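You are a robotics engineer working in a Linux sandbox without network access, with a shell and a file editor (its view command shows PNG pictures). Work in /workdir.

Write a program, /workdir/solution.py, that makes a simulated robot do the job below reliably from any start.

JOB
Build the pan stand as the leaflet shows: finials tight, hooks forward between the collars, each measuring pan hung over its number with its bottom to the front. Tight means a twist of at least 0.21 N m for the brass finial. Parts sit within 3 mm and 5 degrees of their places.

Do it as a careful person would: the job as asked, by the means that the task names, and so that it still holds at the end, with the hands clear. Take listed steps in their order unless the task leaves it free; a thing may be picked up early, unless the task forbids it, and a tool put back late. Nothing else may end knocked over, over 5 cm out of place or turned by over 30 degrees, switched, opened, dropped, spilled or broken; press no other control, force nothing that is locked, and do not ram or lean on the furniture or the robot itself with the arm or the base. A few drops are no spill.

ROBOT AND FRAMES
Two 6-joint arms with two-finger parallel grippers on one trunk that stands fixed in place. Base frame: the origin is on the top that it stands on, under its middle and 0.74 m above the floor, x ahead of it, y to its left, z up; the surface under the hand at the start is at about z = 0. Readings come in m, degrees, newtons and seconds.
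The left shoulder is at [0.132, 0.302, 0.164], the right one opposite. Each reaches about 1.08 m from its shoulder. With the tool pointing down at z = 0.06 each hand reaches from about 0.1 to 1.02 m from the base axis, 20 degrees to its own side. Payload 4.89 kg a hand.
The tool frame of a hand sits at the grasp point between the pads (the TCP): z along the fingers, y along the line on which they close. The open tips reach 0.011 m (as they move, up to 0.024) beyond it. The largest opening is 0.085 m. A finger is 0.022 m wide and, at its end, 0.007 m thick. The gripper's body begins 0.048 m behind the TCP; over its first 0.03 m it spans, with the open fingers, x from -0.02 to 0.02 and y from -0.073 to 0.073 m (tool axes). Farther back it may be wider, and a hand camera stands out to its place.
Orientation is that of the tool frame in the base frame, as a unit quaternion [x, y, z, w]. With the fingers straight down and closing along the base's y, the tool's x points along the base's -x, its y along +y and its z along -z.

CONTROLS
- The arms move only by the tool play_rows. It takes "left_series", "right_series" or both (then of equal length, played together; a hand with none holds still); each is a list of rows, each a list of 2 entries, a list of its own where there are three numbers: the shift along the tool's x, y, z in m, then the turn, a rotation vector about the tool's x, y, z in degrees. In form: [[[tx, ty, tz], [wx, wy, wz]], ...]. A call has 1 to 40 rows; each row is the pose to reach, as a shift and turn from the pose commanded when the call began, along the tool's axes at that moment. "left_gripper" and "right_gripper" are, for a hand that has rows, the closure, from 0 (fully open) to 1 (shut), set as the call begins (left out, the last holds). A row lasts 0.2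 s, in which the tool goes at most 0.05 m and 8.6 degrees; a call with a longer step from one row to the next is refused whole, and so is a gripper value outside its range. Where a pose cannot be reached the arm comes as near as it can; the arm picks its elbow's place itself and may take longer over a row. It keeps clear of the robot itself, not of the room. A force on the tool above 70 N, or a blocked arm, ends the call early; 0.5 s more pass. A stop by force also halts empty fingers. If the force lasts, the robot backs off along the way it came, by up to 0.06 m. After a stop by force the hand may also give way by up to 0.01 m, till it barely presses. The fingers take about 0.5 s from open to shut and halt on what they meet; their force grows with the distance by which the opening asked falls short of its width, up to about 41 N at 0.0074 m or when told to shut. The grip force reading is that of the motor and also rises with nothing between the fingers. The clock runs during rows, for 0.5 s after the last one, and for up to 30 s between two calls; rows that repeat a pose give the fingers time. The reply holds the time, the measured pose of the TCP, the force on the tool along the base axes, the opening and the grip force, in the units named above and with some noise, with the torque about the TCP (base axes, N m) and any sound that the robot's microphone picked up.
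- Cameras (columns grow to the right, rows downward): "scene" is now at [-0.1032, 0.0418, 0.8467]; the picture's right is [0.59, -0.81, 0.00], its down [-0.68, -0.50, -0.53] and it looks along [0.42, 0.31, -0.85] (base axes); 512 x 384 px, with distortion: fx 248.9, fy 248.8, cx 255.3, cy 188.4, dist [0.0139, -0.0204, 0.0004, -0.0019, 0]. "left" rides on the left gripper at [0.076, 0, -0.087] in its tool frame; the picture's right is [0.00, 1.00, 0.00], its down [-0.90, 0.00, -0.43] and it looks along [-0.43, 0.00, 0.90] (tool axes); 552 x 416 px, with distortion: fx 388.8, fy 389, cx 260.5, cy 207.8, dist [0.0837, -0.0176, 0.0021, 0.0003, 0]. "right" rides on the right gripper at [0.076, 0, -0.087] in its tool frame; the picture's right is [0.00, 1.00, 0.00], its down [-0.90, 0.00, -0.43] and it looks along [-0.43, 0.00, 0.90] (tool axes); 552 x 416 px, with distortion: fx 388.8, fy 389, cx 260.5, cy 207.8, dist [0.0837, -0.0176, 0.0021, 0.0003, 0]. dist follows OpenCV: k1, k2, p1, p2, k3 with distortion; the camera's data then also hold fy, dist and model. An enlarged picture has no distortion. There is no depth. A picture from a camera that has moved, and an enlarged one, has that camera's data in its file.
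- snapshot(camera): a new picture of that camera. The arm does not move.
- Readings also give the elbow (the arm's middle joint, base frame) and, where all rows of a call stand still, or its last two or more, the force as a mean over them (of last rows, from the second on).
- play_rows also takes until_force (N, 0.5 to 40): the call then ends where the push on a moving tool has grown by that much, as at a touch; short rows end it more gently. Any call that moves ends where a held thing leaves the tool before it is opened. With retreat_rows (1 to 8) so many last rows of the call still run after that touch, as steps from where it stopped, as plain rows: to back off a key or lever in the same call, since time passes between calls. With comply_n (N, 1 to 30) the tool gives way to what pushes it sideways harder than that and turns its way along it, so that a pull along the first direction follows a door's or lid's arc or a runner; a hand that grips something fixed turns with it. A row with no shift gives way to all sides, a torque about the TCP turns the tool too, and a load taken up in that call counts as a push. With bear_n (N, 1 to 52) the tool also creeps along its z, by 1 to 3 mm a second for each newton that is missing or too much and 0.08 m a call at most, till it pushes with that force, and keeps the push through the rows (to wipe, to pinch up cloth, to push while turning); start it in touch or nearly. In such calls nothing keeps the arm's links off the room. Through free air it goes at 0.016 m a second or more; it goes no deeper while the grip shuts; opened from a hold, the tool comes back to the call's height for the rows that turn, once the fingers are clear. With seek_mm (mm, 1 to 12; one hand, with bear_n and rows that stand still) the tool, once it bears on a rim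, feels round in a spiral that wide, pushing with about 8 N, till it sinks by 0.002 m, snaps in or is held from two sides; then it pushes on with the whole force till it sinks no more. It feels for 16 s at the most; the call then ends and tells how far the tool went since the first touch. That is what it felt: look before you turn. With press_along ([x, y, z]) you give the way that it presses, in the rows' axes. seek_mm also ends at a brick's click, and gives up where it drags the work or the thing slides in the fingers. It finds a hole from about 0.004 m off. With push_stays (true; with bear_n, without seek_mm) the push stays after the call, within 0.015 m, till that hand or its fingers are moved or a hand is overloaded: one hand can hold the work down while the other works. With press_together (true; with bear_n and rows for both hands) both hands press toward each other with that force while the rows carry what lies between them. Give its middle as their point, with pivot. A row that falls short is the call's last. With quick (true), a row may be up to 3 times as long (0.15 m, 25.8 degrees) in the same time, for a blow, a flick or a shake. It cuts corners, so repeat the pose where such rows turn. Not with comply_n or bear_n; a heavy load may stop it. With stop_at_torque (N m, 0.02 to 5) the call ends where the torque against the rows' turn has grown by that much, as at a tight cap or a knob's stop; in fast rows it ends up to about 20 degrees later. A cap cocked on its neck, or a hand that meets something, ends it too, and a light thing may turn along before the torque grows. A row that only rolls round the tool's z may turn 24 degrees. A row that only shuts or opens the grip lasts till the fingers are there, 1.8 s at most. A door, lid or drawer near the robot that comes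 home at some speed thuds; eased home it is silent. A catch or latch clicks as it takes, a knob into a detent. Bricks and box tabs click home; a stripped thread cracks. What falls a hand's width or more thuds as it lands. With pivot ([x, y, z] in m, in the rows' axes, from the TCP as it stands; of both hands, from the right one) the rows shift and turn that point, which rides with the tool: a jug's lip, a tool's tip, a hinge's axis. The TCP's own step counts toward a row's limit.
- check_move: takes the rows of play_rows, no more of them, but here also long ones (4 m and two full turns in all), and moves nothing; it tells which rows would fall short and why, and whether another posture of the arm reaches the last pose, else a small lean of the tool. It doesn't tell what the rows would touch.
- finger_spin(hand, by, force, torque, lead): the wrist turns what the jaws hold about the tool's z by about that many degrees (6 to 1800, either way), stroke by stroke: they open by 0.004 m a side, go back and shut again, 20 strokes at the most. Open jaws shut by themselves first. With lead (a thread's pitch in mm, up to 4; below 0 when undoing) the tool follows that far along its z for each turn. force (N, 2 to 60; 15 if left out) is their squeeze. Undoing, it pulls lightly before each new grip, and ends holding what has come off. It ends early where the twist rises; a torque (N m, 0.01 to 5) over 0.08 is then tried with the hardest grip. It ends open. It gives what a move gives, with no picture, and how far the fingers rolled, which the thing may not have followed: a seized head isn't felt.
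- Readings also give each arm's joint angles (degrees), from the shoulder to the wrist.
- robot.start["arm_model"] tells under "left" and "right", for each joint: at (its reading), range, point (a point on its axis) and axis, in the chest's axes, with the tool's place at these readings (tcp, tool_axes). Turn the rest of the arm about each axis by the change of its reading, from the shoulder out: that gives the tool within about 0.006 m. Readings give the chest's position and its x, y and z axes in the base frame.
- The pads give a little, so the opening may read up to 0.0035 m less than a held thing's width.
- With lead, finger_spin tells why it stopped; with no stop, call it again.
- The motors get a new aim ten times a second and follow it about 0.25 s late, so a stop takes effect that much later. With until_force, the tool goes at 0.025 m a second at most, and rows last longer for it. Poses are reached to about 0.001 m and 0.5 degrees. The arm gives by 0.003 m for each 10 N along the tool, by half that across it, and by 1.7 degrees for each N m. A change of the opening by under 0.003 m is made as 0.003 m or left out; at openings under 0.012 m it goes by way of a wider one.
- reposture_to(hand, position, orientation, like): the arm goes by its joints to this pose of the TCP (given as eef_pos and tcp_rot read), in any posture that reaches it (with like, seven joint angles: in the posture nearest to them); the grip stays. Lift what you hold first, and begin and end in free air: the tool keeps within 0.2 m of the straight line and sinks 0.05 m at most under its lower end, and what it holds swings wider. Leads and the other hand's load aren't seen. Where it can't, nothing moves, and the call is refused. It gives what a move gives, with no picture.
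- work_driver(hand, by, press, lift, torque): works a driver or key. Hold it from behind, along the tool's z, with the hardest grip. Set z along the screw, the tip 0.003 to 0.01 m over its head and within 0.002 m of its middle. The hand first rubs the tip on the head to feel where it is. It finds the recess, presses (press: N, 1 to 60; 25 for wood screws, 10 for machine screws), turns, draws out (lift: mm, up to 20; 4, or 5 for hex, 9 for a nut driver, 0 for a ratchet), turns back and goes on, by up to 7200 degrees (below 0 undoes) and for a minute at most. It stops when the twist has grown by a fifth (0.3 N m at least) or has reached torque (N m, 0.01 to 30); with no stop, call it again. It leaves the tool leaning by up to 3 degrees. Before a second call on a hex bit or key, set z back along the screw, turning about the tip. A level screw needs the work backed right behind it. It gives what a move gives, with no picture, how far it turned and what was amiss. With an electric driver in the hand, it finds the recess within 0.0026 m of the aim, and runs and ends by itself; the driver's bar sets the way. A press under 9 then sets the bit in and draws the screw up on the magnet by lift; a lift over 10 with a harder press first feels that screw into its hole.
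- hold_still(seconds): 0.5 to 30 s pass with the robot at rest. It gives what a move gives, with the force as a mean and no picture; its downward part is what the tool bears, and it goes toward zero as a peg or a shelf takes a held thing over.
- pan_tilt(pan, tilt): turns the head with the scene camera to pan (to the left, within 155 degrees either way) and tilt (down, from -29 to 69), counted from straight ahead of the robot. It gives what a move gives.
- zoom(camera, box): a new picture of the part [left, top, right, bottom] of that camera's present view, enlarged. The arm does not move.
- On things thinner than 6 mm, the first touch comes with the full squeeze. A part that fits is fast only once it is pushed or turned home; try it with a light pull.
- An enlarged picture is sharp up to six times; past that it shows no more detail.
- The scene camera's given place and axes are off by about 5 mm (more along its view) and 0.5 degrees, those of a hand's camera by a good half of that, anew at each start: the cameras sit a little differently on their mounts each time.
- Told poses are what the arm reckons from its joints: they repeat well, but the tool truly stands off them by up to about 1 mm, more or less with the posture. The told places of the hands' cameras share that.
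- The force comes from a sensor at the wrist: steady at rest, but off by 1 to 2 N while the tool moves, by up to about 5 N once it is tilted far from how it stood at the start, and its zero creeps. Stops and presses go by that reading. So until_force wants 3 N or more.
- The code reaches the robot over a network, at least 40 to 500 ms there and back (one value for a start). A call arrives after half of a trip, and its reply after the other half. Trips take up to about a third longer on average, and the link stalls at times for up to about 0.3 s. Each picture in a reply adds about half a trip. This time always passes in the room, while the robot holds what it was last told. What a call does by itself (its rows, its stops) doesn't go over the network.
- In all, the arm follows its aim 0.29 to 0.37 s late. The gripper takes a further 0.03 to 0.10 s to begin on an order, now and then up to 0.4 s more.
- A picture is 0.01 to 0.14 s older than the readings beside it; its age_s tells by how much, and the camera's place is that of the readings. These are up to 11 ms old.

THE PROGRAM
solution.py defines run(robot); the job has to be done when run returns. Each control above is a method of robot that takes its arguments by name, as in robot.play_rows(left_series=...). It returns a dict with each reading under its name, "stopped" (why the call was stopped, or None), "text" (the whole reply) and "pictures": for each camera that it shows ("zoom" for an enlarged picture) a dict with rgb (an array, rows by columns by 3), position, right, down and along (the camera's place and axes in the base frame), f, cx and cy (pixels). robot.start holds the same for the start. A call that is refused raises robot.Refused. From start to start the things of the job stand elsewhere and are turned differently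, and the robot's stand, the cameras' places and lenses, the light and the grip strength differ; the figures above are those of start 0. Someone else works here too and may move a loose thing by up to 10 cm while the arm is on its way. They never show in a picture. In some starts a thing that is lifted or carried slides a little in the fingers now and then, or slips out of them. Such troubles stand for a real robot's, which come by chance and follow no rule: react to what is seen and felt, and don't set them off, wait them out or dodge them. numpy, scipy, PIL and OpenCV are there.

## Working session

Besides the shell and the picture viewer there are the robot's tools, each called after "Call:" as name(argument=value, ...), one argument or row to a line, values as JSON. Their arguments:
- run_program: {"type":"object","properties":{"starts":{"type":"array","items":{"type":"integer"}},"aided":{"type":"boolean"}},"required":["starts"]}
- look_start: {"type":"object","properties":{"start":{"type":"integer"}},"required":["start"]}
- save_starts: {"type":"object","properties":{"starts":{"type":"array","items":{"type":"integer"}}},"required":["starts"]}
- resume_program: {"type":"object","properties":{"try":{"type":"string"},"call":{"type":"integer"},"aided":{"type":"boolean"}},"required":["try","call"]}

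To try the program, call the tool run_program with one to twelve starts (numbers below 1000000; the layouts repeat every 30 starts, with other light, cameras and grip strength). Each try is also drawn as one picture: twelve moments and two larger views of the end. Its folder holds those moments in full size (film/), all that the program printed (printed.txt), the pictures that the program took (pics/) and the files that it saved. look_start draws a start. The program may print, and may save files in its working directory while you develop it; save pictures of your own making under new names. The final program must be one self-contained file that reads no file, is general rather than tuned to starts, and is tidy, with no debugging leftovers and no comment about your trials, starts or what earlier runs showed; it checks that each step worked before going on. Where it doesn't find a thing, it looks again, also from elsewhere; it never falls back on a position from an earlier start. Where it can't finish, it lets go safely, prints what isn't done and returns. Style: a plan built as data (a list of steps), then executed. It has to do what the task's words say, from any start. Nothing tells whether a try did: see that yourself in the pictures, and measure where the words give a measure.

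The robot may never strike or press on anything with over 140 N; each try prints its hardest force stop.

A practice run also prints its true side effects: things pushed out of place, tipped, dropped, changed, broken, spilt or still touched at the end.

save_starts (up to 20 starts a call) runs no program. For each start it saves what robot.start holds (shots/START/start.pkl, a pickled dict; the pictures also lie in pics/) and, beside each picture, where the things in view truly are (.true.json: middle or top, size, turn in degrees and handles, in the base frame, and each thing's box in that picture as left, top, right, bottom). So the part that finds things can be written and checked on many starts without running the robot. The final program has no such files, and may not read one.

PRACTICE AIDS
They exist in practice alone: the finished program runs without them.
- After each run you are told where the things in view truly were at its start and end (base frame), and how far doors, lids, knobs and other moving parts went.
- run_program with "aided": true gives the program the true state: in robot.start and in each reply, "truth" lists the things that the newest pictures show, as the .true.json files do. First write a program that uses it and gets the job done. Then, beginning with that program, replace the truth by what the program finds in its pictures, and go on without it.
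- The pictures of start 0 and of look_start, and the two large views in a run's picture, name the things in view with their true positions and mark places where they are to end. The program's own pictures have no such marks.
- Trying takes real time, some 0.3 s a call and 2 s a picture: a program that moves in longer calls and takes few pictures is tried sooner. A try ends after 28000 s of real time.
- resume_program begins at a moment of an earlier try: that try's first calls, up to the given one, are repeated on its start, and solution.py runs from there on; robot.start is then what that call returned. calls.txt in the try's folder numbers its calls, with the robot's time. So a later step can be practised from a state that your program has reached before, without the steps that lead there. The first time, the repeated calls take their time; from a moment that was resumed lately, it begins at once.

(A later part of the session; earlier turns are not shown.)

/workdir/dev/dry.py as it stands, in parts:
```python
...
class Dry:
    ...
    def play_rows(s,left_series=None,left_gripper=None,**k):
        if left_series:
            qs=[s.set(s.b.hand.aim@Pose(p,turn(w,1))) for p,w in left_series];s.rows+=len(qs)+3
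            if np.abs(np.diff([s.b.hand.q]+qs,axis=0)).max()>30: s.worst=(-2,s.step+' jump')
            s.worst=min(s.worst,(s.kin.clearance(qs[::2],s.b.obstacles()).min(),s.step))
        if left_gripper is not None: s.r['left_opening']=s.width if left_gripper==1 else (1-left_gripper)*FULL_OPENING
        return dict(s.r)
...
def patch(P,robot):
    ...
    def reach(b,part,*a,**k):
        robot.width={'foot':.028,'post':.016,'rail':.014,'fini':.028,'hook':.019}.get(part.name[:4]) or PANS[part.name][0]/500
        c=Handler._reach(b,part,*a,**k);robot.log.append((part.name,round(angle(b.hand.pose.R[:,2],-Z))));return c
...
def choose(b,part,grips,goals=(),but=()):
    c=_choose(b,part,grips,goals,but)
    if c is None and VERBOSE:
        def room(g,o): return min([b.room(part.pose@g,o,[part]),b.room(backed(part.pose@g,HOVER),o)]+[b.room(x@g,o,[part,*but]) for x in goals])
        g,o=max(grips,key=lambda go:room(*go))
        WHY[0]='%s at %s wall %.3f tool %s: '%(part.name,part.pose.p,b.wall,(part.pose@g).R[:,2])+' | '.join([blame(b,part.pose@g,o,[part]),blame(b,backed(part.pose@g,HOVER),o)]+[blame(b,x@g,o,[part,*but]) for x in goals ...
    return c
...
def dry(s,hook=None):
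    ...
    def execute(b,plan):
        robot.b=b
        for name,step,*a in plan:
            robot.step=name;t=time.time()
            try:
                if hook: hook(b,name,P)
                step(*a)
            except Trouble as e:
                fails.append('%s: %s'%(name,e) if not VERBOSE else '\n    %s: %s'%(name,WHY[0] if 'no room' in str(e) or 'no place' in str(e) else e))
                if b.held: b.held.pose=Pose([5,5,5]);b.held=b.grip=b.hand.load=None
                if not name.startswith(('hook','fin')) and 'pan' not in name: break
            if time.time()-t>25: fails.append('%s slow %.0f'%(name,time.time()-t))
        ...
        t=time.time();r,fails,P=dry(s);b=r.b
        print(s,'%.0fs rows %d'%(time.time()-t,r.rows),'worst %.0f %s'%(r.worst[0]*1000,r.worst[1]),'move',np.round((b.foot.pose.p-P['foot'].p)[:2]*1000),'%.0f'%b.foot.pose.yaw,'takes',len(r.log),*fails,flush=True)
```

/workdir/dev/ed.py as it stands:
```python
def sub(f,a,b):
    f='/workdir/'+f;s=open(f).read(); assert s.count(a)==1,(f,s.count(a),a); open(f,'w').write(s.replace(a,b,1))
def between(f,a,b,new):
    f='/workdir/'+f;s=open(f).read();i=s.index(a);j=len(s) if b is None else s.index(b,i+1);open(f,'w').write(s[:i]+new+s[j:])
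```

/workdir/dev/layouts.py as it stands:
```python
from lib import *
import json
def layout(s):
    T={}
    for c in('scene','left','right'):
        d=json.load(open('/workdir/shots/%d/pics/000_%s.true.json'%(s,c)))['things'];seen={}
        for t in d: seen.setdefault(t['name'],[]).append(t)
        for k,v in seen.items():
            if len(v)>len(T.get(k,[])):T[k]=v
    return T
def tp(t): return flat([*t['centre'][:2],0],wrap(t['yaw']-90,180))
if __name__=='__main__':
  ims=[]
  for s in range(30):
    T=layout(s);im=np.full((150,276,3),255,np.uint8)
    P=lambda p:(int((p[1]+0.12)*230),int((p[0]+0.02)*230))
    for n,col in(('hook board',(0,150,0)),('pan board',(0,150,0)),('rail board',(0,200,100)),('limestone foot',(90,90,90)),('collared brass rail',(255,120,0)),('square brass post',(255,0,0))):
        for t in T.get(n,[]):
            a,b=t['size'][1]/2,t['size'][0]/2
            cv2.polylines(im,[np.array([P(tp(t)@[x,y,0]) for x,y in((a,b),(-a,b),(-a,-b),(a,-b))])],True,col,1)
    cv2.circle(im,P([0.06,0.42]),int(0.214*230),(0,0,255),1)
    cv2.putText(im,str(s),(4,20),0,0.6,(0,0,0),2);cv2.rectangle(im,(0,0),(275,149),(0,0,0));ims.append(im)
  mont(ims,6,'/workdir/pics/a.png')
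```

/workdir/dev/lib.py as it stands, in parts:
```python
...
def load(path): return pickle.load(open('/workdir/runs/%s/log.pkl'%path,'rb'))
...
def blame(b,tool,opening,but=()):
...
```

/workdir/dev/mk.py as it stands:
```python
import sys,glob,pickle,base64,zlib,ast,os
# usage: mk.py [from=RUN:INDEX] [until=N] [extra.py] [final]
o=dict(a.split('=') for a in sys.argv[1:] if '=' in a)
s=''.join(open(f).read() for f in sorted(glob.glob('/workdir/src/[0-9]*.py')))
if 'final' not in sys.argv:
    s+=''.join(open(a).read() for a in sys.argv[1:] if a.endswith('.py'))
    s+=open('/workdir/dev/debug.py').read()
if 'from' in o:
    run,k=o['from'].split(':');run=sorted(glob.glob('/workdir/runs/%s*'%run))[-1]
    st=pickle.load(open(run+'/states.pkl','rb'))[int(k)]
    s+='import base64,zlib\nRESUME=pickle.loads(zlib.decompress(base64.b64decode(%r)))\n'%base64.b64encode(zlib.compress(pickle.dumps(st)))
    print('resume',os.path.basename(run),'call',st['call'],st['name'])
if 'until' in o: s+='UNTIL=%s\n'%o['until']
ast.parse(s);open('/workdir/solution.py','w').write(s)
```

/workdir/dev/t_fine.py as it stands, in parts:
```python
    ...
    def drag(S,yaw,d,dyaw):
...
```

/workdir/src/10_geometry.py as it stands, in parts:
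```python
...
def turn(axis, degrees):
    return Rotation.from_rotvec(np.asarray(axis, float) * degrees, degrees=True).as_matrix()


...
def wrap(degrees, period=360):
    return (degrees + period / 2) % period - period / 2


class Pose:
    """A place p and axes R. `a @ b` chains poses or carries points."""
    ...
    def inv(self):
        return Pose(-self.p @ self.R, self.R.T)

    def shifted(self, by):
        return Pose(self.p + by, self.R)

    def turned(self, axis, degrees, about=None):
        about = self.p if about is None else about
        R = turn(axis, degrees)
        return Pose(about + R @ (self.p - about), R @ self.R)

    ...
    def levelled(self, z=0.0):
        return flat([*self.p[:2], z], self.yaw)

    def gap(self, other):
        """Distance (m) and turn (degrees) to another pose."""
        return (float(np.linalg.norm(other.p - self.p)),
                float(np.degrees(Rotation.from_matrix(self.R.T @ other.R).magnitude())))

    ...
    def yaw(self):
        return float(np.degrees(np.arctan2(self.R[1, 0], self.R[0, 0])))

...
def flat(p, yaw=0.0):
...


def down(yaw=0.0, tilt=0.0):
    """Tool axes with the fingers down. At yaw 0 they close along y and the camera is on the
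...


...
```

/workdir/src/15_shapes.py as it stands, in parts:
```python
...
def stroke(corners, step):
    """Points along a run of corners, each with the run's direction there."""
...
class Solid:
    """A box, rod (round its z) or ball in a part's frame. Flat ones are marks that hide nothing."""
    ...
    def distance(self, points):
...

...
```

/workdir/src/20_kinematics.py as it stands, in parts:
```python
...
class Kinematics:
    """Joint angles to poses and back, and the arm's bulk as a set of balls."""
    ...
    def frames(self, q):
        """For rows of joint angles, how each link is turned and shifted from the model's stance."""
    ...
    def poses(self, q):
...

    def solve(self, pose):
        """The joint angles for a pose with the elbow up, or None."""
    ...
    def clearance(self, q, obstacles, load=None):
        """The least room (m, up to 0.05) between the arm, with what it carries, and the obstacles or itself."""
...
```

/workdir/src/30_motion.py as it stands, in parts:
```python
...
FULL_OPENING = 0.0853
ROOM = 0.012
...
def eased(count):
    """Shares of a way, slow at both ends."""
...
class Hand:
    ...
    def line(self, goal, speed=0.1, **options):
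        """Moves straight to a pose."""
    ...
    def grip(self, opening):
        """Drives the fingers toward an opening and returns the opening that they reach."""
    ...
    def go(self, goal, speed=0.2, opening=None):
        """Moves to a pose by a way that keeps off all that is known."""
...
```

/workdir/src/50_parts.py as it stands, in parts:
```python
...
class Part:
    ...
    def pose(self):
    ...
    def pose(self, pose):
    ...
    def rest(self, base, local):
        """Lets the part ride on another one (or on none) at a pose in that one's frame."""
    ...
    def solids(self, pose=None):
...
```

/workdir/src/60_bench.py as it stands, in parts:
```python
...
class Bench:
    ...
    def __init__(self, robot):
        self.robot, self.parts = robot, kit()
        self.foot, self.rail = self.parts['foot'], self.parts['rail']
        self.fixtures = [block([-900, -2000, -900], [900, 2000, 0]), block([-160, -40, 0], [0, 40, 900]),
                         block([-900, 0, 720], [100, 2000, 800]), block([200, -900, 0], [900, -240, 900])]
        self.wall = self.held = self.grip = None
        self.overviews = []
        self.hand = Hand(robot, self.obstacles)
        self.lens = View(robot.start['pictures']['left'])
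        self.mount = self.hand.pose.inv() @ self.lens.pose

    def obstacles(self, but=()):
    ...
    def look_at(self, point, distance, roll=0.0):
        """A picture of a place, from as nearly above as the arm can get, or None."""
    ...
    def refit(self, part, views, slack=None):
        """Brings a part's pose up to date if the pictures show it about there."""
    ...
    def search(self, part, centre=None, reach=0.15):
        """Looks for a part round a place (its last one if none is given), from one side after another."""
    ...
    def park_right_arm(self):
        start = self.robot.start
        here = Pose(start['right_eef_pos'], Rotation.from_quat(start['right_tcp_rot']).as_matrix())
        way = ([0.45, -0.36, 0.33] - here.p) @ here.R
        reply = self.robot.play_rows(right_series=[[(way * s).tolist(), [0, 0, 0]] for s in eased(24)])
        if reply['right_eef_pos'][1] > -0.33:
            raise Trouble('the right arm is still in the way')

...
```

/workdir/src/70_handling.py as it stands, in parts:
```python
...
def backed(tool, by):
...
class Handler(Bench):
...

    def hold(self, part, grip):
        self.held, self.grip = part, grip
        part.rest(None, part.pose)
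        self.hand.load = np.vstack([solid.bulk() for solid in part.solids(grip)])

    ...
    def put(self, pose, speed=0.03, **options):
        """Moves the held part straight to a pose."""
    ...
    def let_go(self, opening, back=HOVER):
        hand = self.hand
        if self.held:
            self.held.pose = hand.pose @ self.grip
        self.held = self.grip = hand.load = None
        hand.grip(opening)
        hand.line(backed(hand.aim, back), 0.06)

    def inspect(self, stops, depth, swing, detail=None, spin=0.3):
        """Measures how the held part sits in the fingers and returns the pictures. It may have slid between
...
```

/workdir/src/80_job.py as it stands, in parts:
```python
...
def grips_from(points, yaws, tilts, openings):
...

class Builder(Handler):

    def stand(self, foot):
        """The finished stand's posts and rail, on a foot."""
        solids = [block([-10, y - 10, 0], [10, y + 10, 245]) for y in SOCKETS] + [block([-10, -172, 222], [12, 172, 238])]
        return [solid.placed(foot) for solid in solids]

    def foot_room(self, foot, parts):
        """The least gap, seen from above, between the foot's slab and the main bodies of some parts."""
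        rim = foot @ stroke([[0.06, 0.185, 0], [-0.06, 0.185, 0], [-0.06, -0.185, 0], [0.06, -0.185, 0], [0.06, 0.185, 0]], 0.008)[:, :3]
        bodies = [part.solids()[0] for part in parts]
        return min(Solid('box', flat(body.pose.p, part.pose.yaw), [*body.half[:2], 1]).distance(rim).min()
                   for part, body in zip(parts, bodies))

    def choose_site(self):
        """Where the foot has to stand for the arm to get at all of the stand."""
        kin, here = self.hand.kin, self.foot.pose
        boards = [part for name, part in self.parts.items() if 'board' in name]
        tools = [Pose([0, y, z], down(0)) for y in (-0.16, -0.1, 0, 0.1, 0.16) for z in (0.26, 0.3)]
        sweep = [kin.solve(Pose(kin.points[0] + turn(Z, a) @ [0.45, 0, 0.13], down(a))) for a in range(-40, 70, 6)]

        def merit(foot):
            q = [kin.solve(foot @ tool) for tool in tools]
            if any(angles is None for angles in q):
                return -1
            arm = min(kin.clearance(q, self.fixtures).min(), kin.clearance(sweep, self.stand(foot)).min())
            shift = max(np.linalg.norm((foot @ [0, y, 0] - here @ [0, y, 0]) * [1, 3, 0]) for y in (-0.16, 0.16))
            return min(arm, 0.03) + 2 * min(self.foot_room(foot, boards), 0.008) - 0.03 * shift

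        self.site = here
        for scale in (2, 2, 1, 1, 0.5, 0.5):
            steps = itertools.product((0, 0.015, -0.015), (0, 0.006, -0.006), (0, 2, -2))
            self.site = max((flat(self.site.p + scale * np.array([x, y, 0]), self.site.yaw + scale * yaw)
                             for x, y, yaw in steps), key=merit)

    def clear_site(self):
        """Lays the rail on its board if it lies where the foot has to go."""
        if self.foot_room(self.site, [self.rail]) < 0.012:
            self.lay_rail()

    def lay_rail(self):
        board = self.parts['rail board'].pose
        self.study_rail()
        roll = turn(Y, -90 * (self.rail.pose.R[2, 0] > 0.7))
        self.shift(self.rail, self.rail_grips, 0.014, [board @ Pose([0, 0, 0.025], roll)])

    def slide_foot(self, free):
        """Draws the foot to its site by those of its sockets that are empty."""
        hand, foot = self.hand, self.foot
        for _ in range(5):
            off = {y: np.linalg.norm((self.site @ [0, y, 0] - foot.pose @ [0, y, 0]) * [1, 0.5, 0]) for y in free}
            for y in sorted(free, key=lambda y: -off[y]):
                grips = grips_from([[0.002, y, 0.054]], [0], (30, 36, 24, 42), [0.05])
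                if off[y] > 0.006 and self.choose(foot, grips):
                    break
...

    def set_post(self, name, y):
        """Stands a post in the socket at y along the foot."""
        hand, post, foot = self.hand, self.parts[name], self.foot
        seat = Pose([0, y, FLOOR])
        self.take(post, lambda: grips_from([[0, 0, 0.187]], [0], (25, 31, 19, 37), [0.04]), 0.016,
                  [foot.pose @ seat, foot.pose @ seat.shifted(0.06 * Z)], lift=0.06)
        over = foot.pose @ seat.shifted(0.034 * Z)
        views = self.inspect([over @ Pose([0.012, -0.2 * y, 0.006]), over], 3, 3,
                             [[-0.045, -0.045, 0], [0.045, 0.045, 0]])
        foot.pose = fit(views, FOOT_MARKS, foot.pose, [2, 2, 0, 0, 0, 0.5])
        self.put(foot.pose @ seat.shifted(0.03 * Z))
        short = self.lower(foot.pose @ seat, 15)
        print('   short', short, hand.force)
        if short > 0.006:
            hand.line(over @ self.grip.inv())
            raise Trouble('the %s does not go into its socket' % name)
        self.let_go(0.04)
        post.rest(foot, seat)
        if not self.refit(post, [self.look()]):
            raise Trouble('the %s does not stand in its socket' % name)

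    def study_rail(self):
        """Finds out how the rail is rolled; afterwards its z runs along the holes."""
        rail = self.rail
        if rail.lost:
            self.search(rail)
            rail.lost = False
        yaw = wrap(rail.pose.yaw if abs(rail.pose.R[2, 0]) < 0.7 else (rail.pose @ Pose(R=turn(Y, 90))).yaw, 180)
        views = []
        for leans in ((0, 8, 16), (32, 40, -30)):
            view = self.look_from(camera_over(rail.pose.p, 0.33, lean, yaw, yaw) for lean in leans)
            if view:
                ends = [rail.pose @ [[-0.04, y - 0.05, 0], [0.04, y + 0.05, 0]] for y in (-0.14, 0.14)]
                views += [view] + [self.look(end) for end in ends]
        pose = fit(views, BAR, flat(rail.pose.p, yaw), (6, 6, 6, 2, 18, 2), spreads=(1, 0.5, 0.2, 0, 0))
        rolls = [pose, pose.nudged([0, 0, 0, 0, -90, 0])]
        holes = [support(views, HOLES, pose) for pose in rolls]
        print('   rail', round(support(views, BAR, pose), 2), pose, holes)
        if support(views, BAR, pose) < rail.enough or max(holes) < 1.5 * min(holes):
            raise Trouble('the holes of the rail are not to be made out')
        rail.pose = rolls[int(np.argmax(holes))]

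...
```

```bash
cd /workdir/dev; cat ed.py; python3 - <<'E'
from ed import *
f='../src/80_job.py'
between(f,'    def choose_site(self):','    def set_post(self',"""    def choose_site(self):
        \"\"\"Where the foot has to stand for the arm to get at all of the stand, and where the rail board then has to lie.\"\"\"
        kin, here, board = self.hand.kin, self.foot.pose, self.parts['rail board']
        others = [self.parts['hook board'], self.parts['pan board']]
        tools = [Pose([0, y, z], down(0)) for y in (-0.16, -0.1, 0, 0.1, 0.16) for z in (0.26, 0.3)]
        sweep = [kin.solve(Pose(kin.points[0] + turn(Z, a) @ [0.45, 0, 0.13], down(a))) for a in range(-40, 70, 6)]

        def arm_room(foot):
            q = [kin.solve(foot @ tool) for tool in tools]
            if any(angles is None for angles in q):
                return -1
            return min(kin.clearance(q, self.fixtures).min(), kin.clearance(sweep, self.stand(foot)).min(), 0.025)

        def merit(foot):
            shift = max(np.linalg.norm((foot @ [0, y, 0] - here @ [0, y, 0]) * [1, 5, 0]) for y in (-0.16, 0.16))
            gaps = np.minimum([apart(self.foot, foot, part, part.pose) for part in (board, *others)], 0.008)
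            return arm_room(foot) + gaps @ [regard, 2, 2] - 0.03 * shift

        self.site = here
        for regard in (2, 0.15):
            for scale in (2, 2, 1, 1, 0.5, 0.5):
                steps = itertools.product((0, 0.015, -0.015), (0, 0.006, -0.006), (0, 2, -2))
                self.site = max((flat(self.site.p + scale * np.array([x, y, 0]), self.site.yaw + scale * yaw)
                                 for x, y, yaw in steps), key=merit)
            if arm_room(self.site) > 0.018:
                break

    def clear_site(self):
        \"\"\"Moves the rail's board a little and lays the rail on it, if they are where the foot has to go.\"\"\"
        board, rail = self.parts['rail board'], self.rail
        if apart(self.foot, self.site, board, board.pose) < 0.004:
            steps = sorted(itertools.product(np.arange(0, 0.036, 0.005), range(-21, 22, 3)), key=lambda s: np.hypot(s[0] / 0.05, s[1] / 30))
            goal = max((flat(board.pose.p + x * X, board.pose.yaw + yaw) for x, yaw in steps),
                       key=lambda goal: min(apart(self.foot, self.site, board, goal), 0.01))
            if np.abs((board.pose.inv() @ rail.pose @ [[0, -0.07, 0], [0, 0.07, 0]])[:, 0]).max() > 0.02:
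                self.lay_rail()
            rail.rest(board, board.pose.inv() @ rail.pose)
            grips = grips_from([[0, y, 0.0205] for y in (0, -0.03, 0.03)], (90, -90), [0], [FULL_OPENING])
            self.drag(board, grips, 0.066, lambda: goal)
            rail.rest(None, rail.pose)
            self.search(rail)
        if apart(self.foot, self.site, rail, rail.pose) < 0.012:
            self.lay_rail()

    def lay_rail(self):
        board = self.parts['rail board'].pose
        self.study_rail()
        roll = turn(Y, -90 * (self.rail.pose.R[2, 0] > 0.7))
        self.shift(self.rail, self.rail_grips, 0.014, [board @ Pose([0, 0, 0.025], roll)])

    def slide_foot(self, free):
        \"\"\"Draws the foot to its site by those of its sockets that are empty.\"\"\"
        foot = self.foot

        def goal():
            socket, other, there = foot.pose @ [0, y, 0], foot.pose @ [0, -y, 0], self.site @ [0, y, 0]
            swing = np.degrees(np.arctan2(np.cross(socket - other, there - other)[2], (socket - other) @ (there - other)))
            return foot.pose.turned(Z, swing, socket).shifted((there - socket) * [1, 1, 0])

        for _ in range(5):
            off = {y: np.linalg.norm((self.site @ [0, y, 0] - foot.pose @ [0, y, 0]) * [1, 0.5, 0]) for y in free}
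            for y in sorted(free, key=lambda y: -off[y]):
                grips = grips_from([[0.002, y, 0.054]], [0], (30, 36, 24, 42), [0.05])
                if off[y] > 0.006 and self.choose(foot, grips):
                    break
            else:
                return
            self.drag(foot, grips, 0.028, goal)

""")
between(f,'    def foot_room(self','    def choose_site',"")
sub(f,'''class Builder(Handler):
''','''def apart(first, here, second, there):
    """The gap, seen from above, between the main bodies of two parts at two poses."""
    (a, b, _), body = first.solids()[0].half, second.solids(there)[0]
    rim = here @ stroke([[a, b, 0], [-a, b, 0], [-a, -b, 0], [a, -b, 0], [a, b, 0]], 0.008)[:, :3]
    return Solid('box', body.pose.levelled(), [*body.half[:2], 1]).distance(rim).min()


class Builder(Handler):
''')
sub('../src/70_handling.py','''    def hold(self''','''    def drag(self, part, grips, width, goal):
        """Slides a part over the table toward a pose and looks where it has got to."""
        hand = self.hand
        _, opening = self.reach(part, lambda: grips)
        if abs(hand.grip(0) - width) < 0.004:
            self.held, self.grip = part, hand.aim.inv() @ part.pose
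            self.put(goal(), 0.04, until_force=30)
        self.let_go(opening)
        part.pose = part.pose.levelled()
        view = self.look_at(part.pose.p, 0.38)
        if not (view and self.refit(part, [view])):
            self.search(part)

    def hold(self''')
sub('../src/10_geometry.py','''        return float(np.degrees(np.arctan2(self.R[1, 0], self.R[0, 0])))''','''        """The heading, read from the y axis so that a roll about it does not matter."""
        return float(np.degrees(np.arctan2(-self.R[0, 1], self.R[1, 1])))''')
sub(f,"yaw = wrap(rail.pose.yaw if abs(rail.pose.R[2, 0]) < 0.7 else (rail.pose @ Pose(R=turn(Y, 90))).yaw, 180)","yaw = wrap(rail.pose.yaw, 180)")
sub('dry.py',"robot.width={'foot':.028,'post':.016,'rail':.014,","robot.width=0.066 if 'board' in part.name else {'foot':.028,'post':.016,'rail':.014,")
sub('dry.py',"'takes',len(r.log),","'takes',len(r.log),'board',np.round(b.parts['rail board'].pose.gap(P['rail board']),3),")
E
grep -n "yaw" ../src/*.py | grep "\.yaw" | head -30
cat > dryall.sh <<'E'
#!/bin/bash
cd /workdir/dev; export OMP_NUM_THREADS=1 OPENBLAS_NUM_THREADS=1
L=(${@:-$(seq 0 29)}); n=${#L[@]}; h=$(((n+1)/2))
python3 dry.py ${L[@]:0:$h} > /tmp/d1.txt 2>&1 & python3 dry.py ${L[@]:$h} > /tmp/d2.txt 2>&1; wait; cat /tmp/d1.txt /tmp/d2.txt
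E
chmod +x dryall.sh; V=1 ./dryall.sh | cut -c1-330
```

```text
def sub(f,a,b):
    f='/workdir/'+f;s=open(f).read(); assert s.count(a)==1,(f,s.count(a),a); open(f,'w').write(s.replace(a,b,1))
def between(f,a,b,new):
    f='/workdir/'+f;s=open(f).read();i=s.index(a);j=len(s) if b is None else s.index(b,i+1);open(f,'w').write(s[:i]+new+s[j:])
../src/10_geometry.py:69:        return flat([*self.p[:2], z], self.yaw)
../src/50_parts.py:53:        self.levels, self.yaws, self.cell, self.slack = levels, list(yaws), cell, slack
../src/60_bench.py:85:                   for guess in scan(views, part.shape, [*centre[:2], z], reach, part.yaws, part.cell)]
../src/80_job.py:24:        return min(Solid('box', flat(body.pose.p, part.pose.yaw), [*body.half[:2], 1]).distance(rim).min()
../src/80_job.py:45:            self.site = max((flat(self.site.p + scale * np.array([x, y, 0]), self.site.yaw + scale * yaw)
../src/80_job.py:111:        yaw = wrap(rail.pose.yaw if abs(rail.pose.R[2, 0]) < 0.7 else (rail.pose @ Pose(R=turn(Y, 90))).yaw, 180)
../src/80_job.py:231:        view = self.look_from(camera_over(hook.pose @ low, 0.17, lean, rail.pose.yaw, rail.pose.yaw) for lean in (45, 55, 35))
0 8s rows 2639 worst 6 hook 4 move [60. -6.] 1 takes 15
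1 8s rows 2851 worst 11 80 ml pan move [60. -0.] 8 takes 17
2 9s rows 2578 worst 11 80 ml pan move [60. 12.] 9 takes 15 
    25 ml pan: 25 ml pan at [0.33  0.8   0.036] wall -0.226 tool [ 0.18  -0.104 -0.978]: finial 2 7, fix5 20 |  |  |  foot [0.341 0.536]
3 7s rows 2826 worst 11 finial 1 move [ 60. -12.] 3 takes 17
4 7s rows 2860 worst 12 hook 4 move [ 60. -24.] -2 takes 17
5 9s rows 2894 worst 11 80 ml pan move [67.  0.] 5 takes 17
6 9s rows 2919 worst 11 80 ml pan move [68. 27.] 4 takes 17
7 7s rows 2438 worst 2 hook 4 move [67. 18.] 8 takes 13 
    finial 1: finial 1 at [0.458 0.059 0.012] wall -0.247 tool [ 0.  0. -1.]:  |  | fix4 -14 | fix4 -12 foot [0.282 0.48 ] 
    25 ml pan: 25 ml pan at [0.287 0.745 0.036] wall -0.247 tool [-0.061 -0.199 -0.978]: finial 2 3, post 2 17 | rail 27, post 2 30 |  | rail board 10, fix0 12 foot [0.282 0.48 ]
8 8s rows 2463 worst 11 hook 3 move [60. -9.] 0 takes 14 
    hook 4: hook 1 at [ 0.386 -0.013  0.075] wall -0.223 tool [ 0.016  0.469 -0.883]:  | fix3 26 | fix4 7 | fix4 2 foot [0.339 0.399] 
    80 ml pan: 80 ml pan at [0.488 0.7   0.047] wall -0.223 tool [ 0.205 -0.036 -0.978]: finial 2 -2, rail 4 | finial 2 25 | f hook board -34, fix0 -27 | fix0 -91, hook board -9 foot [0.339 0.399]
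9 7s rows 2660 worst 9 finial 1 move [75. 24.] 1 takes 15
10 9s rows 2859 worst 14 60 ml pan move [68.  0.] 2 takes 17
11 10s rows 2913 worst -4 80 ml pan move [60.  0.] -0 takes 17
12 8s rows 2495 worst 9 hook 1 move [  0. -12.] 6 takes 14 
    finial 1: finial 1 at [0.488 0.125 0.012] wall -0.217 tool [ 0.  0. -1.]:  |  | fix4 -46 | fix4 -43 foot [0.288 0.502]
13 11s rows 1363 worst -4 hook 4 move [ 30. -15.] 5 takes 7 
    finial 1: finial 1 at [0.452 0.181 0.012] wall -0.257 tool [ 0.  0. -1.]:  |  | fix4 -8 | fix4 -3 foot [0.27  0.547] 
    finial 2: finial 2 at [0.437 0.275 0.012] wall -0.257 tool [ 0.  0. -1.]: rail 19, post 1 20 |  | post 1 -1, rail 22 | post 1 -1, rail 22 foot [0.27  0.547] 
    hook 1: hook 4 at [0.352 0.299 0.075] wall -0.257 tool [ 0.016 -0.469 -0.883]: post 1 13, rail 13 | post 1 -2, rail 1 | post 1 14 | post 1 14 foot [0.27  0.547] 
    hook 2: hook 3 at [0.354 0.251 0.075] wall -0.257 tool [ 0.016 -0.469 -0.883]: rail 27 |  | post 1 3 | post 1 3 foot [0.27  0.547] 
    hook 3: hook 2 at [0.356 0.203 0.075] wall -0.257 tool [-0.02   0.573 -0.819]:  |  | fix1 3 | fix1 1 foot [0.27  0.547] 
    25 ml pan: 25 ml pan at [0.28  0.85  0.036] wall -0.257 tool [ 0.205 -0.036 -0.978]: post 1 -3, rail 12 | post 1 -2, rail 16 | f hook board -68, fix0 -17 | fix0 -82, hook board -1 foot [0.27  0.547] 
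    40 ml pan: 40 ml pan at [0.438 0.95  0.041] wall -0.257 tool [ 0.205 -0.036 -0.978]: post 1 6, rail 16 | post 1 4, rail 20 | f hook board -69, fix0 -20 | fix0 -85, hook board -4 foot [0.27  0.547] 
    60 ml pan: 60 ml pan at [0.28  0.95  0.045] wall -0.257 tool [ 0.205 -0.036 -0.978]: post 1 -3, rail 16 | post 1 -2, rail 16 | f hook board -65, fix0 -24 | fix0 -88, hook board -7 foot [0.27  0.547]
14 7s rows 2516 worst 10 hook 3 move [ 30. -15.] -8 takes 14 
    finial 1: finial 1 at [0.491 0.081 0.012] wall -0.218 tool [ 0.  0. -1.]:  |  | fix4 -57 | fix4 -54 foot [0.303 0.448]
15 8s rows 2815 worst 11 80 ml pan move [75. 24.] 9 takes 16
16 8s rows 2773 worst -1 60 ml pan move [75.  0.] 4 takes 16
17 9s rows 2821 worst 12 80 ml pan move [75. 36.] 4 takes 16
18 8s rows 2683 worst 10 60 ml pan move [44. -6.] 16 takes 15
19 7s rows 2725 worst 14 60 ml pan move [75. -0.] 1 takes 16
20 8s rows 2564 worst -18 80 ml pan move [60. 27.] -4 takes 15 
    hook 1: hook 4 at [0.401 0.289 0.075] wall -0.207 tool [ 0.025 -0.469 -0.883]: finial 1 7, rail 16 | finial 1 7, rail 22 |  |  foot [0.36  0.591] 
    25 ml pan: 25 ml pan at [0.352 0.849 0.036] wall -0.207 tool [ 0.205 -0.036 -0.978]: fix5 10, fix6 12 |  | f hook board -68, fix0 -17 | fix0 -82, hook board -1 foot [0.36  0.591]
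21 8s rows 2793 worst 6 hook 4 move [60. 24.] 5 takes 16
22 9s rows 2910 worst -11 80 ml pan move [75. -6.] -2 takes 17
23 7s rows 2674 worst 10 finial 2 move [90.  6.] 2 takes 15
24 7s rows 2358 worst 14 60 ml pan move [60.  6.] -2 takes 13 
    hook 4: hook 1 at [ 0.339 -0.044  0.075] wall -0.274 tool [-0.008  0.469 -0.883]: fix3 23 | fix3 -5 |  | fix4 29 foot [0.318 0.381] 
    80 ml pan: 80 ml pan at [0.438 0.67  0.047] wall -0.274 tool [ 0.205 -0.036 -0.978]: finial 2 -21, rail -9 | finial 2 18 | f hook board -34, fix0 -27 | fix0 -91, hook board -9 foot [0.318 0.381]
25 8s rows 2777 worst 11 80 ml pan move [90. 12.] 7 takes 16
26 7s rows 2802 worst 11 80 ml pan move [98.  6.] 12 takes 16
27 9s rows 1844 worst 14 hook 2 move [ 30. -18.] -1 takes 10 
    finial 1: finial 1 at [ 0.476 -0.006  0.012] wall -0.211 tool [ 0.  0. -1.]:  |  | fix4 -5 | fix4 -7 foot [0.333 0.393] 
    hook 3: hook 2 at [0.399 0.041 0.075] wall -0.211 tool [-0.041 -0.468 -0.883]: post 1 7, hook 4 11 |  |  |  foot [0.333 0.393] 
    hook 4: hook 1 at [ 0.395 -0.007  0.075] wall -0.211 tool [-0.041 -0.468 -0.883]: post 1 6, rail 9 |  | finial 2 24 |  foot [0.333 0.393] 
    60 ml pan: 60 ml pan at [0.336 0.814 0.045] wall -0.211 tool [ 0.203 -0.043 -0.978]: fix5 13, fix6 15 |  | f hook board -65, fix0 -24 | fix0 -88, hook board -7 foot [0.333 0.393] 
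    80 ml pan: 80 ml pan at [0.49  0.708 0.047] wall -0.211 tool [ 0.203 -0.043 -0.978]: finial 2 14, rail 19 |  | f hook board -34, fix0 -27 | fix0 -91, hook board -9 foot [0.333 0.393]
28 7s rows 2741 worst 9 hook 4 move [ 52. -30.] -3 takes 16
29 8s rows 1862 worst 12 hook 2 move [60. -9.] -1 takes 10 
    finial 1: finial 1 at [0.516 0.012 0.012] wall -0.202 tool [ 0.  0. -1.]:  |  | fix4 -3 | fix4 -5 foot [0.345 0.398] 
    hook 3: hook 2 at [0.411 0.051 0.075] wall -0.202 tool [ 0.016 -0.469 -0.883]: post 1 5, hook 4 6 |  |  |  foot [0.345 0.398] 
    hook 4: hook 1 at [0.413 0.003 0.075] wall -0.202 tool [ 0.016 -0.469 -0.883]: post 1 -2, rail 4 |  | finial 2 25 |  foot [0.345 0.398] 
    60 ml pan: 60 ml pan at [0.326 0.818 0.045] wall -0.202 tool [ 0.207 -0.018 -0.978]: fix5 7, fix6 10 |  | f hook board -65, fix0 -24 | fix0 -88, hook board -7 foot [0.345 0.398] 
    80 ml pan: 80 ml pan at [0.492 0.732 0.047] wall -0.202 tool [ 0.207 -0.018 -0.978]: finial 2 21, rail 25 |  | f hook board -34, fix0 -27 | fix0 -91, finial 1 -13 foot [0.345 0.398]Traceback (most recent call last):
  File "<stdin>", line 3, in <module>
  File "/workdir/dev/ed.py", line 4, in between
    f='/workdir/'+f;s=open(f).read();i=s.index(a);j=len(s) if b is None else s.index(b,i+1);open(f,'w').write(s[:i]+new+s[j:])
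                      ~~~~^^^
FileNotFoundError: [Errno 2] No such file or directory: '/workdir/../src/80_job.py'
```

```bash
cd /workdir/dev; python3 - <<'E'
from ed import *
f='src/80_job.py'
between(f,'    def choose_site(self):','    def set_post(self',"""    def choose_site(self):
        \"\"\"Where the foot has to stand for the arm to get at all of the stand. If need be, the rail's board gives way.\"\"\"
        kin, here = self.hand.kin, self.foot.pose
        boards = [self.parts[name] for name in ('rail board', 'hook board', 'pan board')]
        tools = [Pose([0, y, z], down(0)) for y in (-0.16, -0.1, 0, 0.1, 0.16) for z in (0.26, 0.3)]
        sweep = [kin.solve(Pose(kin.points[0] + turn(Z, a) @ [0.45, 0, 0.13], down(a))) for a in range(-40, 70, 6)]

        def arm_room(foot):
            q = [kin.solve(foot @ tool) for tool in tools]
            if any(angles is None for angles in q):
                return -1
            return min(kin.clearance(q, self.fixtures).min(), kin.clearance(sweep, self.stand(foot)).min(), 0.025)

        def merit(foot):
            shift = max(np.linalg.norm((foot @ [0, y, 0] - here @ [0, y, 0]) * [1, 5, 0]) for y in (-0.16, 0.16))
            gaps = np.minimum([apart(self.foot, foot, board, board.pose) for board in boards], 0.008)
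            return arm_room(foot) + gaps @ [regard, 2, 2] - 0.03 * shift

        self.site = here
        for regard in (2, 0.15):
            for scale in (2, 2, 1, 1, 0.5, 0.5):
                steps = itertools.product((0, 0.015, -0.015), (0, 0.006, -0.006), (0, 2, -2))
                self.site = max((flat(self.site.p + scale * np.array([x, y, 0]), self.site.yaw + scale * yaw)
                                 for x, y, yaw in steps), key=merit)
            if arm_room(self.site) > 0.018:
                break

    def clear_site(self):
        \"\"\"Moves the rail's board a little and lays the rail on it, if they are where the foot has to go.\"\"\"
        board, rail = self.parts['rail board'], self.rail
        if apart(self.foot, self.site, board, board.pose) < 0.004:
            steps = sorted(itertools.product(np.arange(0, 0.036, 0.005), range(-21, 22, 3)), key=lambda s: np.hypot(s[0] / 0.05, s[1] / 30))
            goal = max((flat(board.pose.p + x * X, board.pose.yaw + yaw) for x, yaw in steps),
                       key=lambda goal: min(apart(self.foot, self.site, board, goal), 0.01))
            if np.abs((board.pose.inv() @ rail.pose @ [[0, -0.07, 0], [0, 0.07, 0]])[:, 0]).max() > 0.02:
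                self.lay_rail()
            rail.rest(board, board.pose.inv() @ rail.pose)
            grips = grips_from([[0, y, 0.0205] for y in (0, -0.03, 0.03)], (90, -90), [0], [FULL_OPENING])
            self.drag(board, grips, 0.066, lambda: goal)
            rail.rest(None, rail.pose)
            self.search(rail)
        if apart(self.foot, self.site, rail, rail.pose) < 0.012:
            self.lay_rail()

    def lay_rail(self):
        board = self.parts['rail board'].pose
        self.study_rail()
        roll = turn(Y, -90 * (self.rail.pose.R[2, 0] > 0.7))
        self.shift(self.rail, self.rail_grips, 0.014, [board @ Pose([0, 0, 0.025], roll)])

    def slide_foot(self, free):
        \"\"\"Draws the foot to its site by those of its sockets that are empty.\"\"\"
        foot = self.foot

        def goal():
            socket, other, there = foot.pose @ [0, y, 0], foot.pose @ [0, -y, 0], self.site @ [0, y, 0]
            swing = np.degrees(np.arctan2(np.cross(socket - other, there - other)[2], (socket - other) @ (there - other)))
            return foot.pose.turned(Z, swing, socket).shifted((there - socket) * [1, 1, 0])

        for _ in range(5):
            off = {y: np.linalg.norm((self.site @ [0, y, 0] - foot.pose @ [0, y, 0]) * [1, 0.5, 0]) for y in free}
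            for y in sorted(free, key=lambda y: -off[y]):
                grips = grips_from([[0.002, y, 0.054]], [0], (30, 36, 24, 42), [0.05])
                if off[y] > 0.006 and self.choose(foot, grips):
                    break
            else:
                return
            self.drag(foot, grips, 0.028, goal)

""")
between(f,'    def foot_room(self','    def choose_site',"")
sub(f,'''class Builder(Handler):
''','''def apart(first, here, second, there):
    """The gap, seen from above, between the main bodies of two parts at two poses."""
    (a, b, _), body = first.solids()[0].half, second.solids(there)[0]
    rim = here @ stroke([[a, b, 0], [-a, b, 0], [-a, -b, 0], [a, -b, 0], [a, b, 0]], 0.008)[:, :3]
    return Solid('box', body.pose.levelled(), [*body.half[:2], 1]).distance(rim).min()


class Builder(Handler):
''')
sub('src/70_handling.py','''    def hold(self''','''    def drag(self, part, grips, width, goal):
        """Slides a part over the table toward a pose and looks where it has got to."""
        hand = self.hand
        _, opening = self.reach(part, lambda: grips)
        if abs(hand.grip(0) - width) < 0.004:
            self.held, self.grip = part, hand.aim.inv() @ part.pose
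            self.put(goal(), 0.04)
        self.let_go(opening)
        part.pose = part.pose.levelled()
        view = self.look_at(part.pose.p, 0.38)
        if not (view and self.refit(part, [view])):
            self.search(part)

    def hold(self''')
sub('src/10_geometry.py','''        return float(np.degrees(np.arctan2(self.R[1, 0], self.R[0, 0])))''','''        """The heading, read from the y axis so that a roll about it does not matter."""
        return float(np.degrees(np.arctan2(-self.R[0, 1], self.R[1, 1])))''')
sub(f,"yaw = wrap(rail.pose.yaw if abs(rail.pose.R[2, 0]) < 0.7 else (rail.pose @ Pose(R=turn(Y, 90))).yaw, 180)","yaw = wrap(rail.pose.yaw, 180)")
sub('dev/dry.py',"robot.width={'foot':.028,'post':.016,'rail':.014,","robot.width=0.066 if 'board' in part.name else {'foot':.028,'post':.016,'rail':.014,")
sub('dev/dry.py',"'takes',len(r.log),","'takes',len(r.log),'board',np.round(b.parts['rail board'].pose.gap(P['rail board']),3),")
sub('dev/dry.py',"fails.append('%s: %s'%(name,e) if not VERBOSE else","fails.append('%s: %s'%(name,e) if not VERBOSE else '' if fails and 'pan' in name and 'hook' in ''.join(fails) else")
E
V=1 ./dryall.sh | cut -c1-230
```

```text
0 8s rows 2774 worst 14 60 ml pan move [75. -3.] 0 takes 16 board [0.005 3.   ]
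1 7s rows 2851 worst 11 80 ml pan move [60.  0.] 8 takes 17 board [0. 0.]
2 8s rows 2750 worst 11 80 ml pan move [60.  3.] 9 takes 16 board [0. 0.]
3 13s rows 3054 worst 2 80 ml pan move [135.   9.] 3 takes 18 board [0. 0.]
4 12s rows 3050 worst 14 60 ml pan move [135.  -3.] -1 takes 18 board [0. 0.]
5 9s rows 2894 worst 14 60 ml pan move [75. -6.] 2 takes 17 board [0. 0.]
6 7s rows 2849 worst 11 80 ml pan move [60.  3.] 6 takes 17 board [0. 0.]
7 7s rows 2911 worst 11 80 ml pan move [112.  -3.] 10 takes 17 board [ 0.01 15.  ]
8 7s rows 2922 worst 9 finial 2 move [90. -0.] -1 takes 17 board [0.03 0.  ]
9 8s rows 2771 worst 8 finial 2 move [90.  0.] 3 takes 16 board [0.01 6.  ]
10 7s rows 2713 worst 11 80 ml pan move [60.  6.] 5 takes 16 board [0. 0.]
11 8s rows 2789 worst 1 80 ml pan move [ 30. -24.] 10 takes 16 board [0. 0.]
12 9s rows 2868 worst 11 80 ml pan move [60. -0.] 10 takes 17 board [ 0.015 21.   ]
13 11s rows 2913 worst 0 60 ml pan move [60.  3.] 7 takes 17 board [ 0.005 12.   ]
14 8s rows 2876 worst 14 60 ml pan move [105.  -0.] -1 takes 17 board [ 0.035 21.   ]
15 8s rows 2802 worst 11 80 ml pan move [75.  6.] 8 takes 16 board [0. 0.]
16 8s rows 2771 worst 1 60 ml pan move [60. -3.] 9 takes 16 board [0. 0.]
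17 8s rows 2835 worst 11 80 ml pan move [60. 39.] 9 takes 16 board [0. 0.]
18 8s rows 2766 worst 6 80 ml pan move [45. -6.] 14 takes 16 board [0. 0.]
19 7s rows 2727 worst 14 60 ml pan move [75.  3.] -1 takes 16 board [0. 0.]
20 10s rows 3006 worst -8 80 ml pan move [90. 12.] -5 takes 18 board [0.025 3.   ]
21 8s rows 2882 worst 14 60 ml pan move [90. -9.] -5 takes 17 board [0. 0.]
22 10s rows 2912 worst -3 60 ml pan move [60. -0.] 2 takes 17 board [0. 0.]
23 7s rows 2674 worst 11 80 ml pan move [90.  0.] 0 takes 15 board [0. 0.]
24 7s rows 2361 worst 13 finial 2 move [60.  0.] -2 takes 13 board [0. 0.] 
    hook 4: hook 1 at [ 0.339 -0.044  0.075] wall -0.274 tool [-0.008  0.469 -0.883]: fix3 23 | fix3 -5 |  | fix4 27 foot [0.318 0.375] 
25 7s rows 2758 worst 11 80 ml pan move [90.  0.] 5 takes 16 board [0. 0.]
26 7s rows 2813 worst 11 80 ml pan move [90.  6.] 11 takes 16 board [0. 0.]
27 8s rows 2862 worst 14 60 ml pan move [75. -6.] -2 takes 17 board [0.02 9.  ]
28 7s rows 2729 worst 14 60 ml pan move [ 60. -30.] -2 takes 16 board [0. 0.]
29 9s rows 3016 worst 14 60 ml pan move [135.  12.] 0 takes 18 board [0. 0.]
```

```bash
cd /workdir/dev; cat > v42.py <<'E'
from dry import *
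st=pickle.load(open('/workdir/shots/0/start.pkl','rb'));kin=Kinematics(st)
for p in([0.45,0.36,0.33],[0.48,0.46,0.33],[0.48,0.5,0.33]):
    q=kin.solve(Pose(p,down(0)));fr=kin.frames([q])
    at=np.vstack([np.c_[kin.arm[kin.link_of==k,:3]@R[0].T+t[0],kin.arm[kin.link_of==k,3]] for k,(R,t) in enumerate(fr) if k<5])
    print(p,q,'minx',(at[:,0]-at[:,3]).min(),[(x,round((at[:,1]-at[:,3])[at[:,0]+at[:,3]>x].min(),3)) for x in(0,0.1,0.15,0.2,0.25,0.3)])
E
python3 v42.py; ls ../runs | tail -8; ls ../runs/023*/pics | head -8
```

```text
[0.45, 0.36, 0.33] [-11.11  -16.527 106.445  89.919  90.    -11.11 ] minx -0.1173730215646882 [(0, np.float64(0.19)), (0.1, np.float64(0.203)), (0.15, np.float64(0.203)), (0.2, np.float64(0.29)), (0.25, np.float64(0.29)), (0.3, np.float64(0.29))]
[0.48, 0.46, 0.33] [-23.963 -12.491 103.506  91.015  90.    -23.963] minx -0.07910890377552152 [(0, np.float64(0.186)), (0.1, np.float64(0.213)), (0.15, np.float64(0.213)), (0.2, np.float64(0.363)), (0.25, np.float64(0.363)), (0.3, np.float64(0.363))]
[0.48, 0.5, 0.33] [-29.053 -11.667 102.868  91.202  90.    -29.053] minx -0.0688861280268383 [(0, np.float64(0.188)), (0.1, np.float64(0.188)), (0.15, np.float64(0.22)), (0.2, np.float64(0.393)), (0.25, np.float64(0.393)), (0.3, np.float64(0.393))]
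023_start19
023_start2
024_start19
025_start19
026_start19
027_start19
028_start19
029_start19
../runs/023_start19/pics:
000_left.json
000_left.png
000_right.json
000_right.png
000_scene.json
000_scene.png
004_scene.json
```

```bash
cd /workdir/dev; python3 - <<'E'
from ed import *
f='src/80_job.py'
between(f,'def apart(','class Builder','''def apart(first, here, second, there):
    """The gap, seen from above, between the main bodies of two parts at two poses; below 0 they overlap."""
    bodies = [(part.solids()[0].half[:2], pose.levelled()) for part, pose in ((first, here), (second, there))]
    gaps = []
    for (size, pose), (other_size, other) in (bodies, bodies[::-1]):
        seen = pose.inv() @ other
        gaps += list(np.abs(seen.p[:2]) - np.abs(seen.R[:2, :2]) @ other_size - size)
    return max(gaps)


''')
sub(f,'arm_room(self.site) > 0.018','arm_room(self.site) > 0.016')
f='src/60_bench.py'
sub(f,'[900, -240, 900]','[900, -315, 900]')
sub(f,'[0.45, -0.36, 0.33]','[0.48, -0.45, 0.33]')
sub(f,"[1] > -0.33:","[1] > -0.43:")
sub(f,"eased(24)","eased(28)")
sub('dev/dry.py',"s.worst=min(s.worst,(s.kin.clearance(qs[::2],s.b.obstacles()).min(),s.step))","""c=s.kin.clearance(qs[::2],s.b.obstacles())
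            if c.min()<s.worst[0]:
                import traceback
                s.worst=(c.min(),s.step+('' if c.min()>0.007 else ' '+'/'.join(f.name for f in traceback.extract_stack()[-5:-2])+' '+blame(s.b,s.kin.poses(qs[::2][c.argmin()])[0],0.05)))""")
E
V=1 ./dryall.sh | cut -c1-200
```

```text
0 8s rows 2776 worst 14 60 ml pan move [75. -3.] 0 takes 16 board [0.005 3.   ]
1 7s rows 2852 worst 11 80 ml pan move [60.  0.] 8 takes 17 board [0. 0.]
2 8s rows 2750 worst 11 80 ml pan move [60.  3.] 9 takes 16 board [0. 0.]
3 8s rows 2934 worst 11 80 ml pan move [75.  0.] 3 takes 18 board [0.02 0.  ]
4 7s rows 2860 worst 12 hook 4 move [ 60. -24.] -2 takes 17 board [0. 0.]
5 8s rows 2895 worst 14 60 ml pan move [75. -6.] 2 takes 17 board [0. 0.]
6 7s rows 2842 worst 11 80 ml pan move [60. -9.] 6 takes 17 board [0. 0.]
7 8s rows 2923 worst 14 60 ml pan move [120.  -3.] 6 takes 17 board [ 0.015 12.   ]
8 8s rows 2925 worst 9 finial 2 move [90. -0.] -1 takes 17 board [0.03 0.  ]
9 7s rows 2769 worst 11 finial 2 move [98. -0.] -1 takes 16 board [0.005 6.   ]
10 7s rows 2713 worst 11 80 ml pan move [60.  6.] 5 takes 16 board [0. 0.]
11 8s rows 2788 worst -0 80 ml pan hang_pan/let_go/line finial 1 -0, fix0 11 move [ 30. -21.] 10 takes 16 board [0. 0.]
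12 9s rows 2868 worst 11 80 ml pan move [60. -0.] 10 takes 17 board [ 0.015 21.   ]
13 11s rows 2913 worst 0 60 ml pan hang_pan/let_go/line finial 1 0, fix0 14 move [60.  3.] 7 takes 17 board [ 0.005 12.   ]
14 9s rows 2921 worst 11 80 ml pan move [105.  15.] -2 takes 17 board [ 0.03 21.  ]
15 8s rows 2802 worst 11 80 ml pan move [75.  6.] 8 takes 16 board [0. 0.]
16 8s rows 2771 worst 1 60 ml pan hang_pan/let_go/line finial 1 1, fix0 14 move [60. -3.] 9 takes 16 board [0. 0.]
17 8s rows 2839 worst 11 80 ml pan move [68. 33.] 7 takes 16 board [0. 0.]
18 8s rows 2766 worst 6 80 ml pan hang_pan/let_go/line finial 1 6, fix0 11 move [45. -6.] 14 takes 16 board [0. 0.]
19 7s rows 2730 worst 14 60 ml pan move [75.  3.] -1 takes 16 board [0. 0.]
20 9s rows 3006 worst -8 80 ml pan hang_pan/let_go/line finial 1 -8, post 1 10 move [90. 12.] -5 takes 18 board [0.025 3.   ]
21 8s rows 2978 worst 14 60 ml pan move [90. -3.] -4 takes 18 board [0. 3.]
22 10s rows 2912 worst -3 60 ml pan hang_pan/let_go/line finial 1 -3, fix0 14 move [60. -0.] 2 takes 17 board [0. 0.]
23 7s rows 2676 worst 11 80 ml pan move [90.  0.] 0 takes 15 board [0. 0.]
24 7s rows 2691 worst 13 finial 2 move [60.  0.] -2 takes 15 board [0. 0.]
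25 7s rows 2760 worst 11 80 ml pan move [90.  0.] 5 takes 16 board [0. 0.]
26 7s rows 2813 worst 11 80 ml pan move [90.  6.] 11 takes 16 board [0. 0.]
27 7s rows 2855 worst 14 60 ml pan move [ 75. -12.] -3 takes 17 board [0.015 9.   ]
28 7s rows 2730 worst 14 60 ml pan move [ 60. -30.] -2 takes 16 board [0. 0.]
29 7s rows 2868 worst 11 80 ml pan move [105.   0.] -1 takes 17 board [0.035 0.   ]
```

```bash
cd /workdir/dev; python3 - <<'E'
from ed import *
sub('src/70_handling.py','''        hand.line(backed(hand.aim, back), 0.06)

    def inspect''','''        ways = [backed(hand.aim, share * back) for share in (1, 0.85, 0.7, 0.55)]
        hand.line(next((way for way in ways if self.room(way, opening) > ROOM), ways[-1]), 0.06)

    def inspect''')
E
V=1 ./dryall.sh 11 13 16 18 20 22 | cut -c1-200; cd ..; python3 dev/mk.py; cat dev/notes.sh
```

```text
11 9s rows 2781 worst 7 80 ml pan hang_pan/let_go/line finial 1 7, fix0 15 move [ 30. -21.] 10 takes 16 board [0. 0.]
13 11s rows 2907 worst 10 60 ml pan move [60.  3.] 7 takes 17 board [ 0.005 12.   ]
16 8s rows 2766 worst 11 60 ml pan move [60. -3.] 9 takes 16 board [0. 0.]
18 8s rows 2761 worst 13 80 ml pan move [45. -6.] 14 takes 16 board [0. 0.]
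20 9s rows 3001 worst 6 80 ml pan hang_pan/let_go/line finial 1 6, rail board 12 move [90. 12.] -5 takes 18 board [0.025 3.   ]
22 10s rows 2906 worst 6 80 ml pan hang_pan/let_go/line finial 1 6, post 1 25 move [60. -0.] 2 takes 17 board [0. 0.]
#!/bin/bash
# notes.sh RUNPREFIX [from pattern]
for d in $(ls -d /workdir/runs/$1*); do echo "--- $(basename $d)"; sed -n "/${2:-==}/,\$p" $d/notes.txt | grep -v '^  File\|^    [a-z~^][a-z~^_.]*[(. ~^]\|^       \|^Traceback' | cut -c1-${3:-220}; done
```

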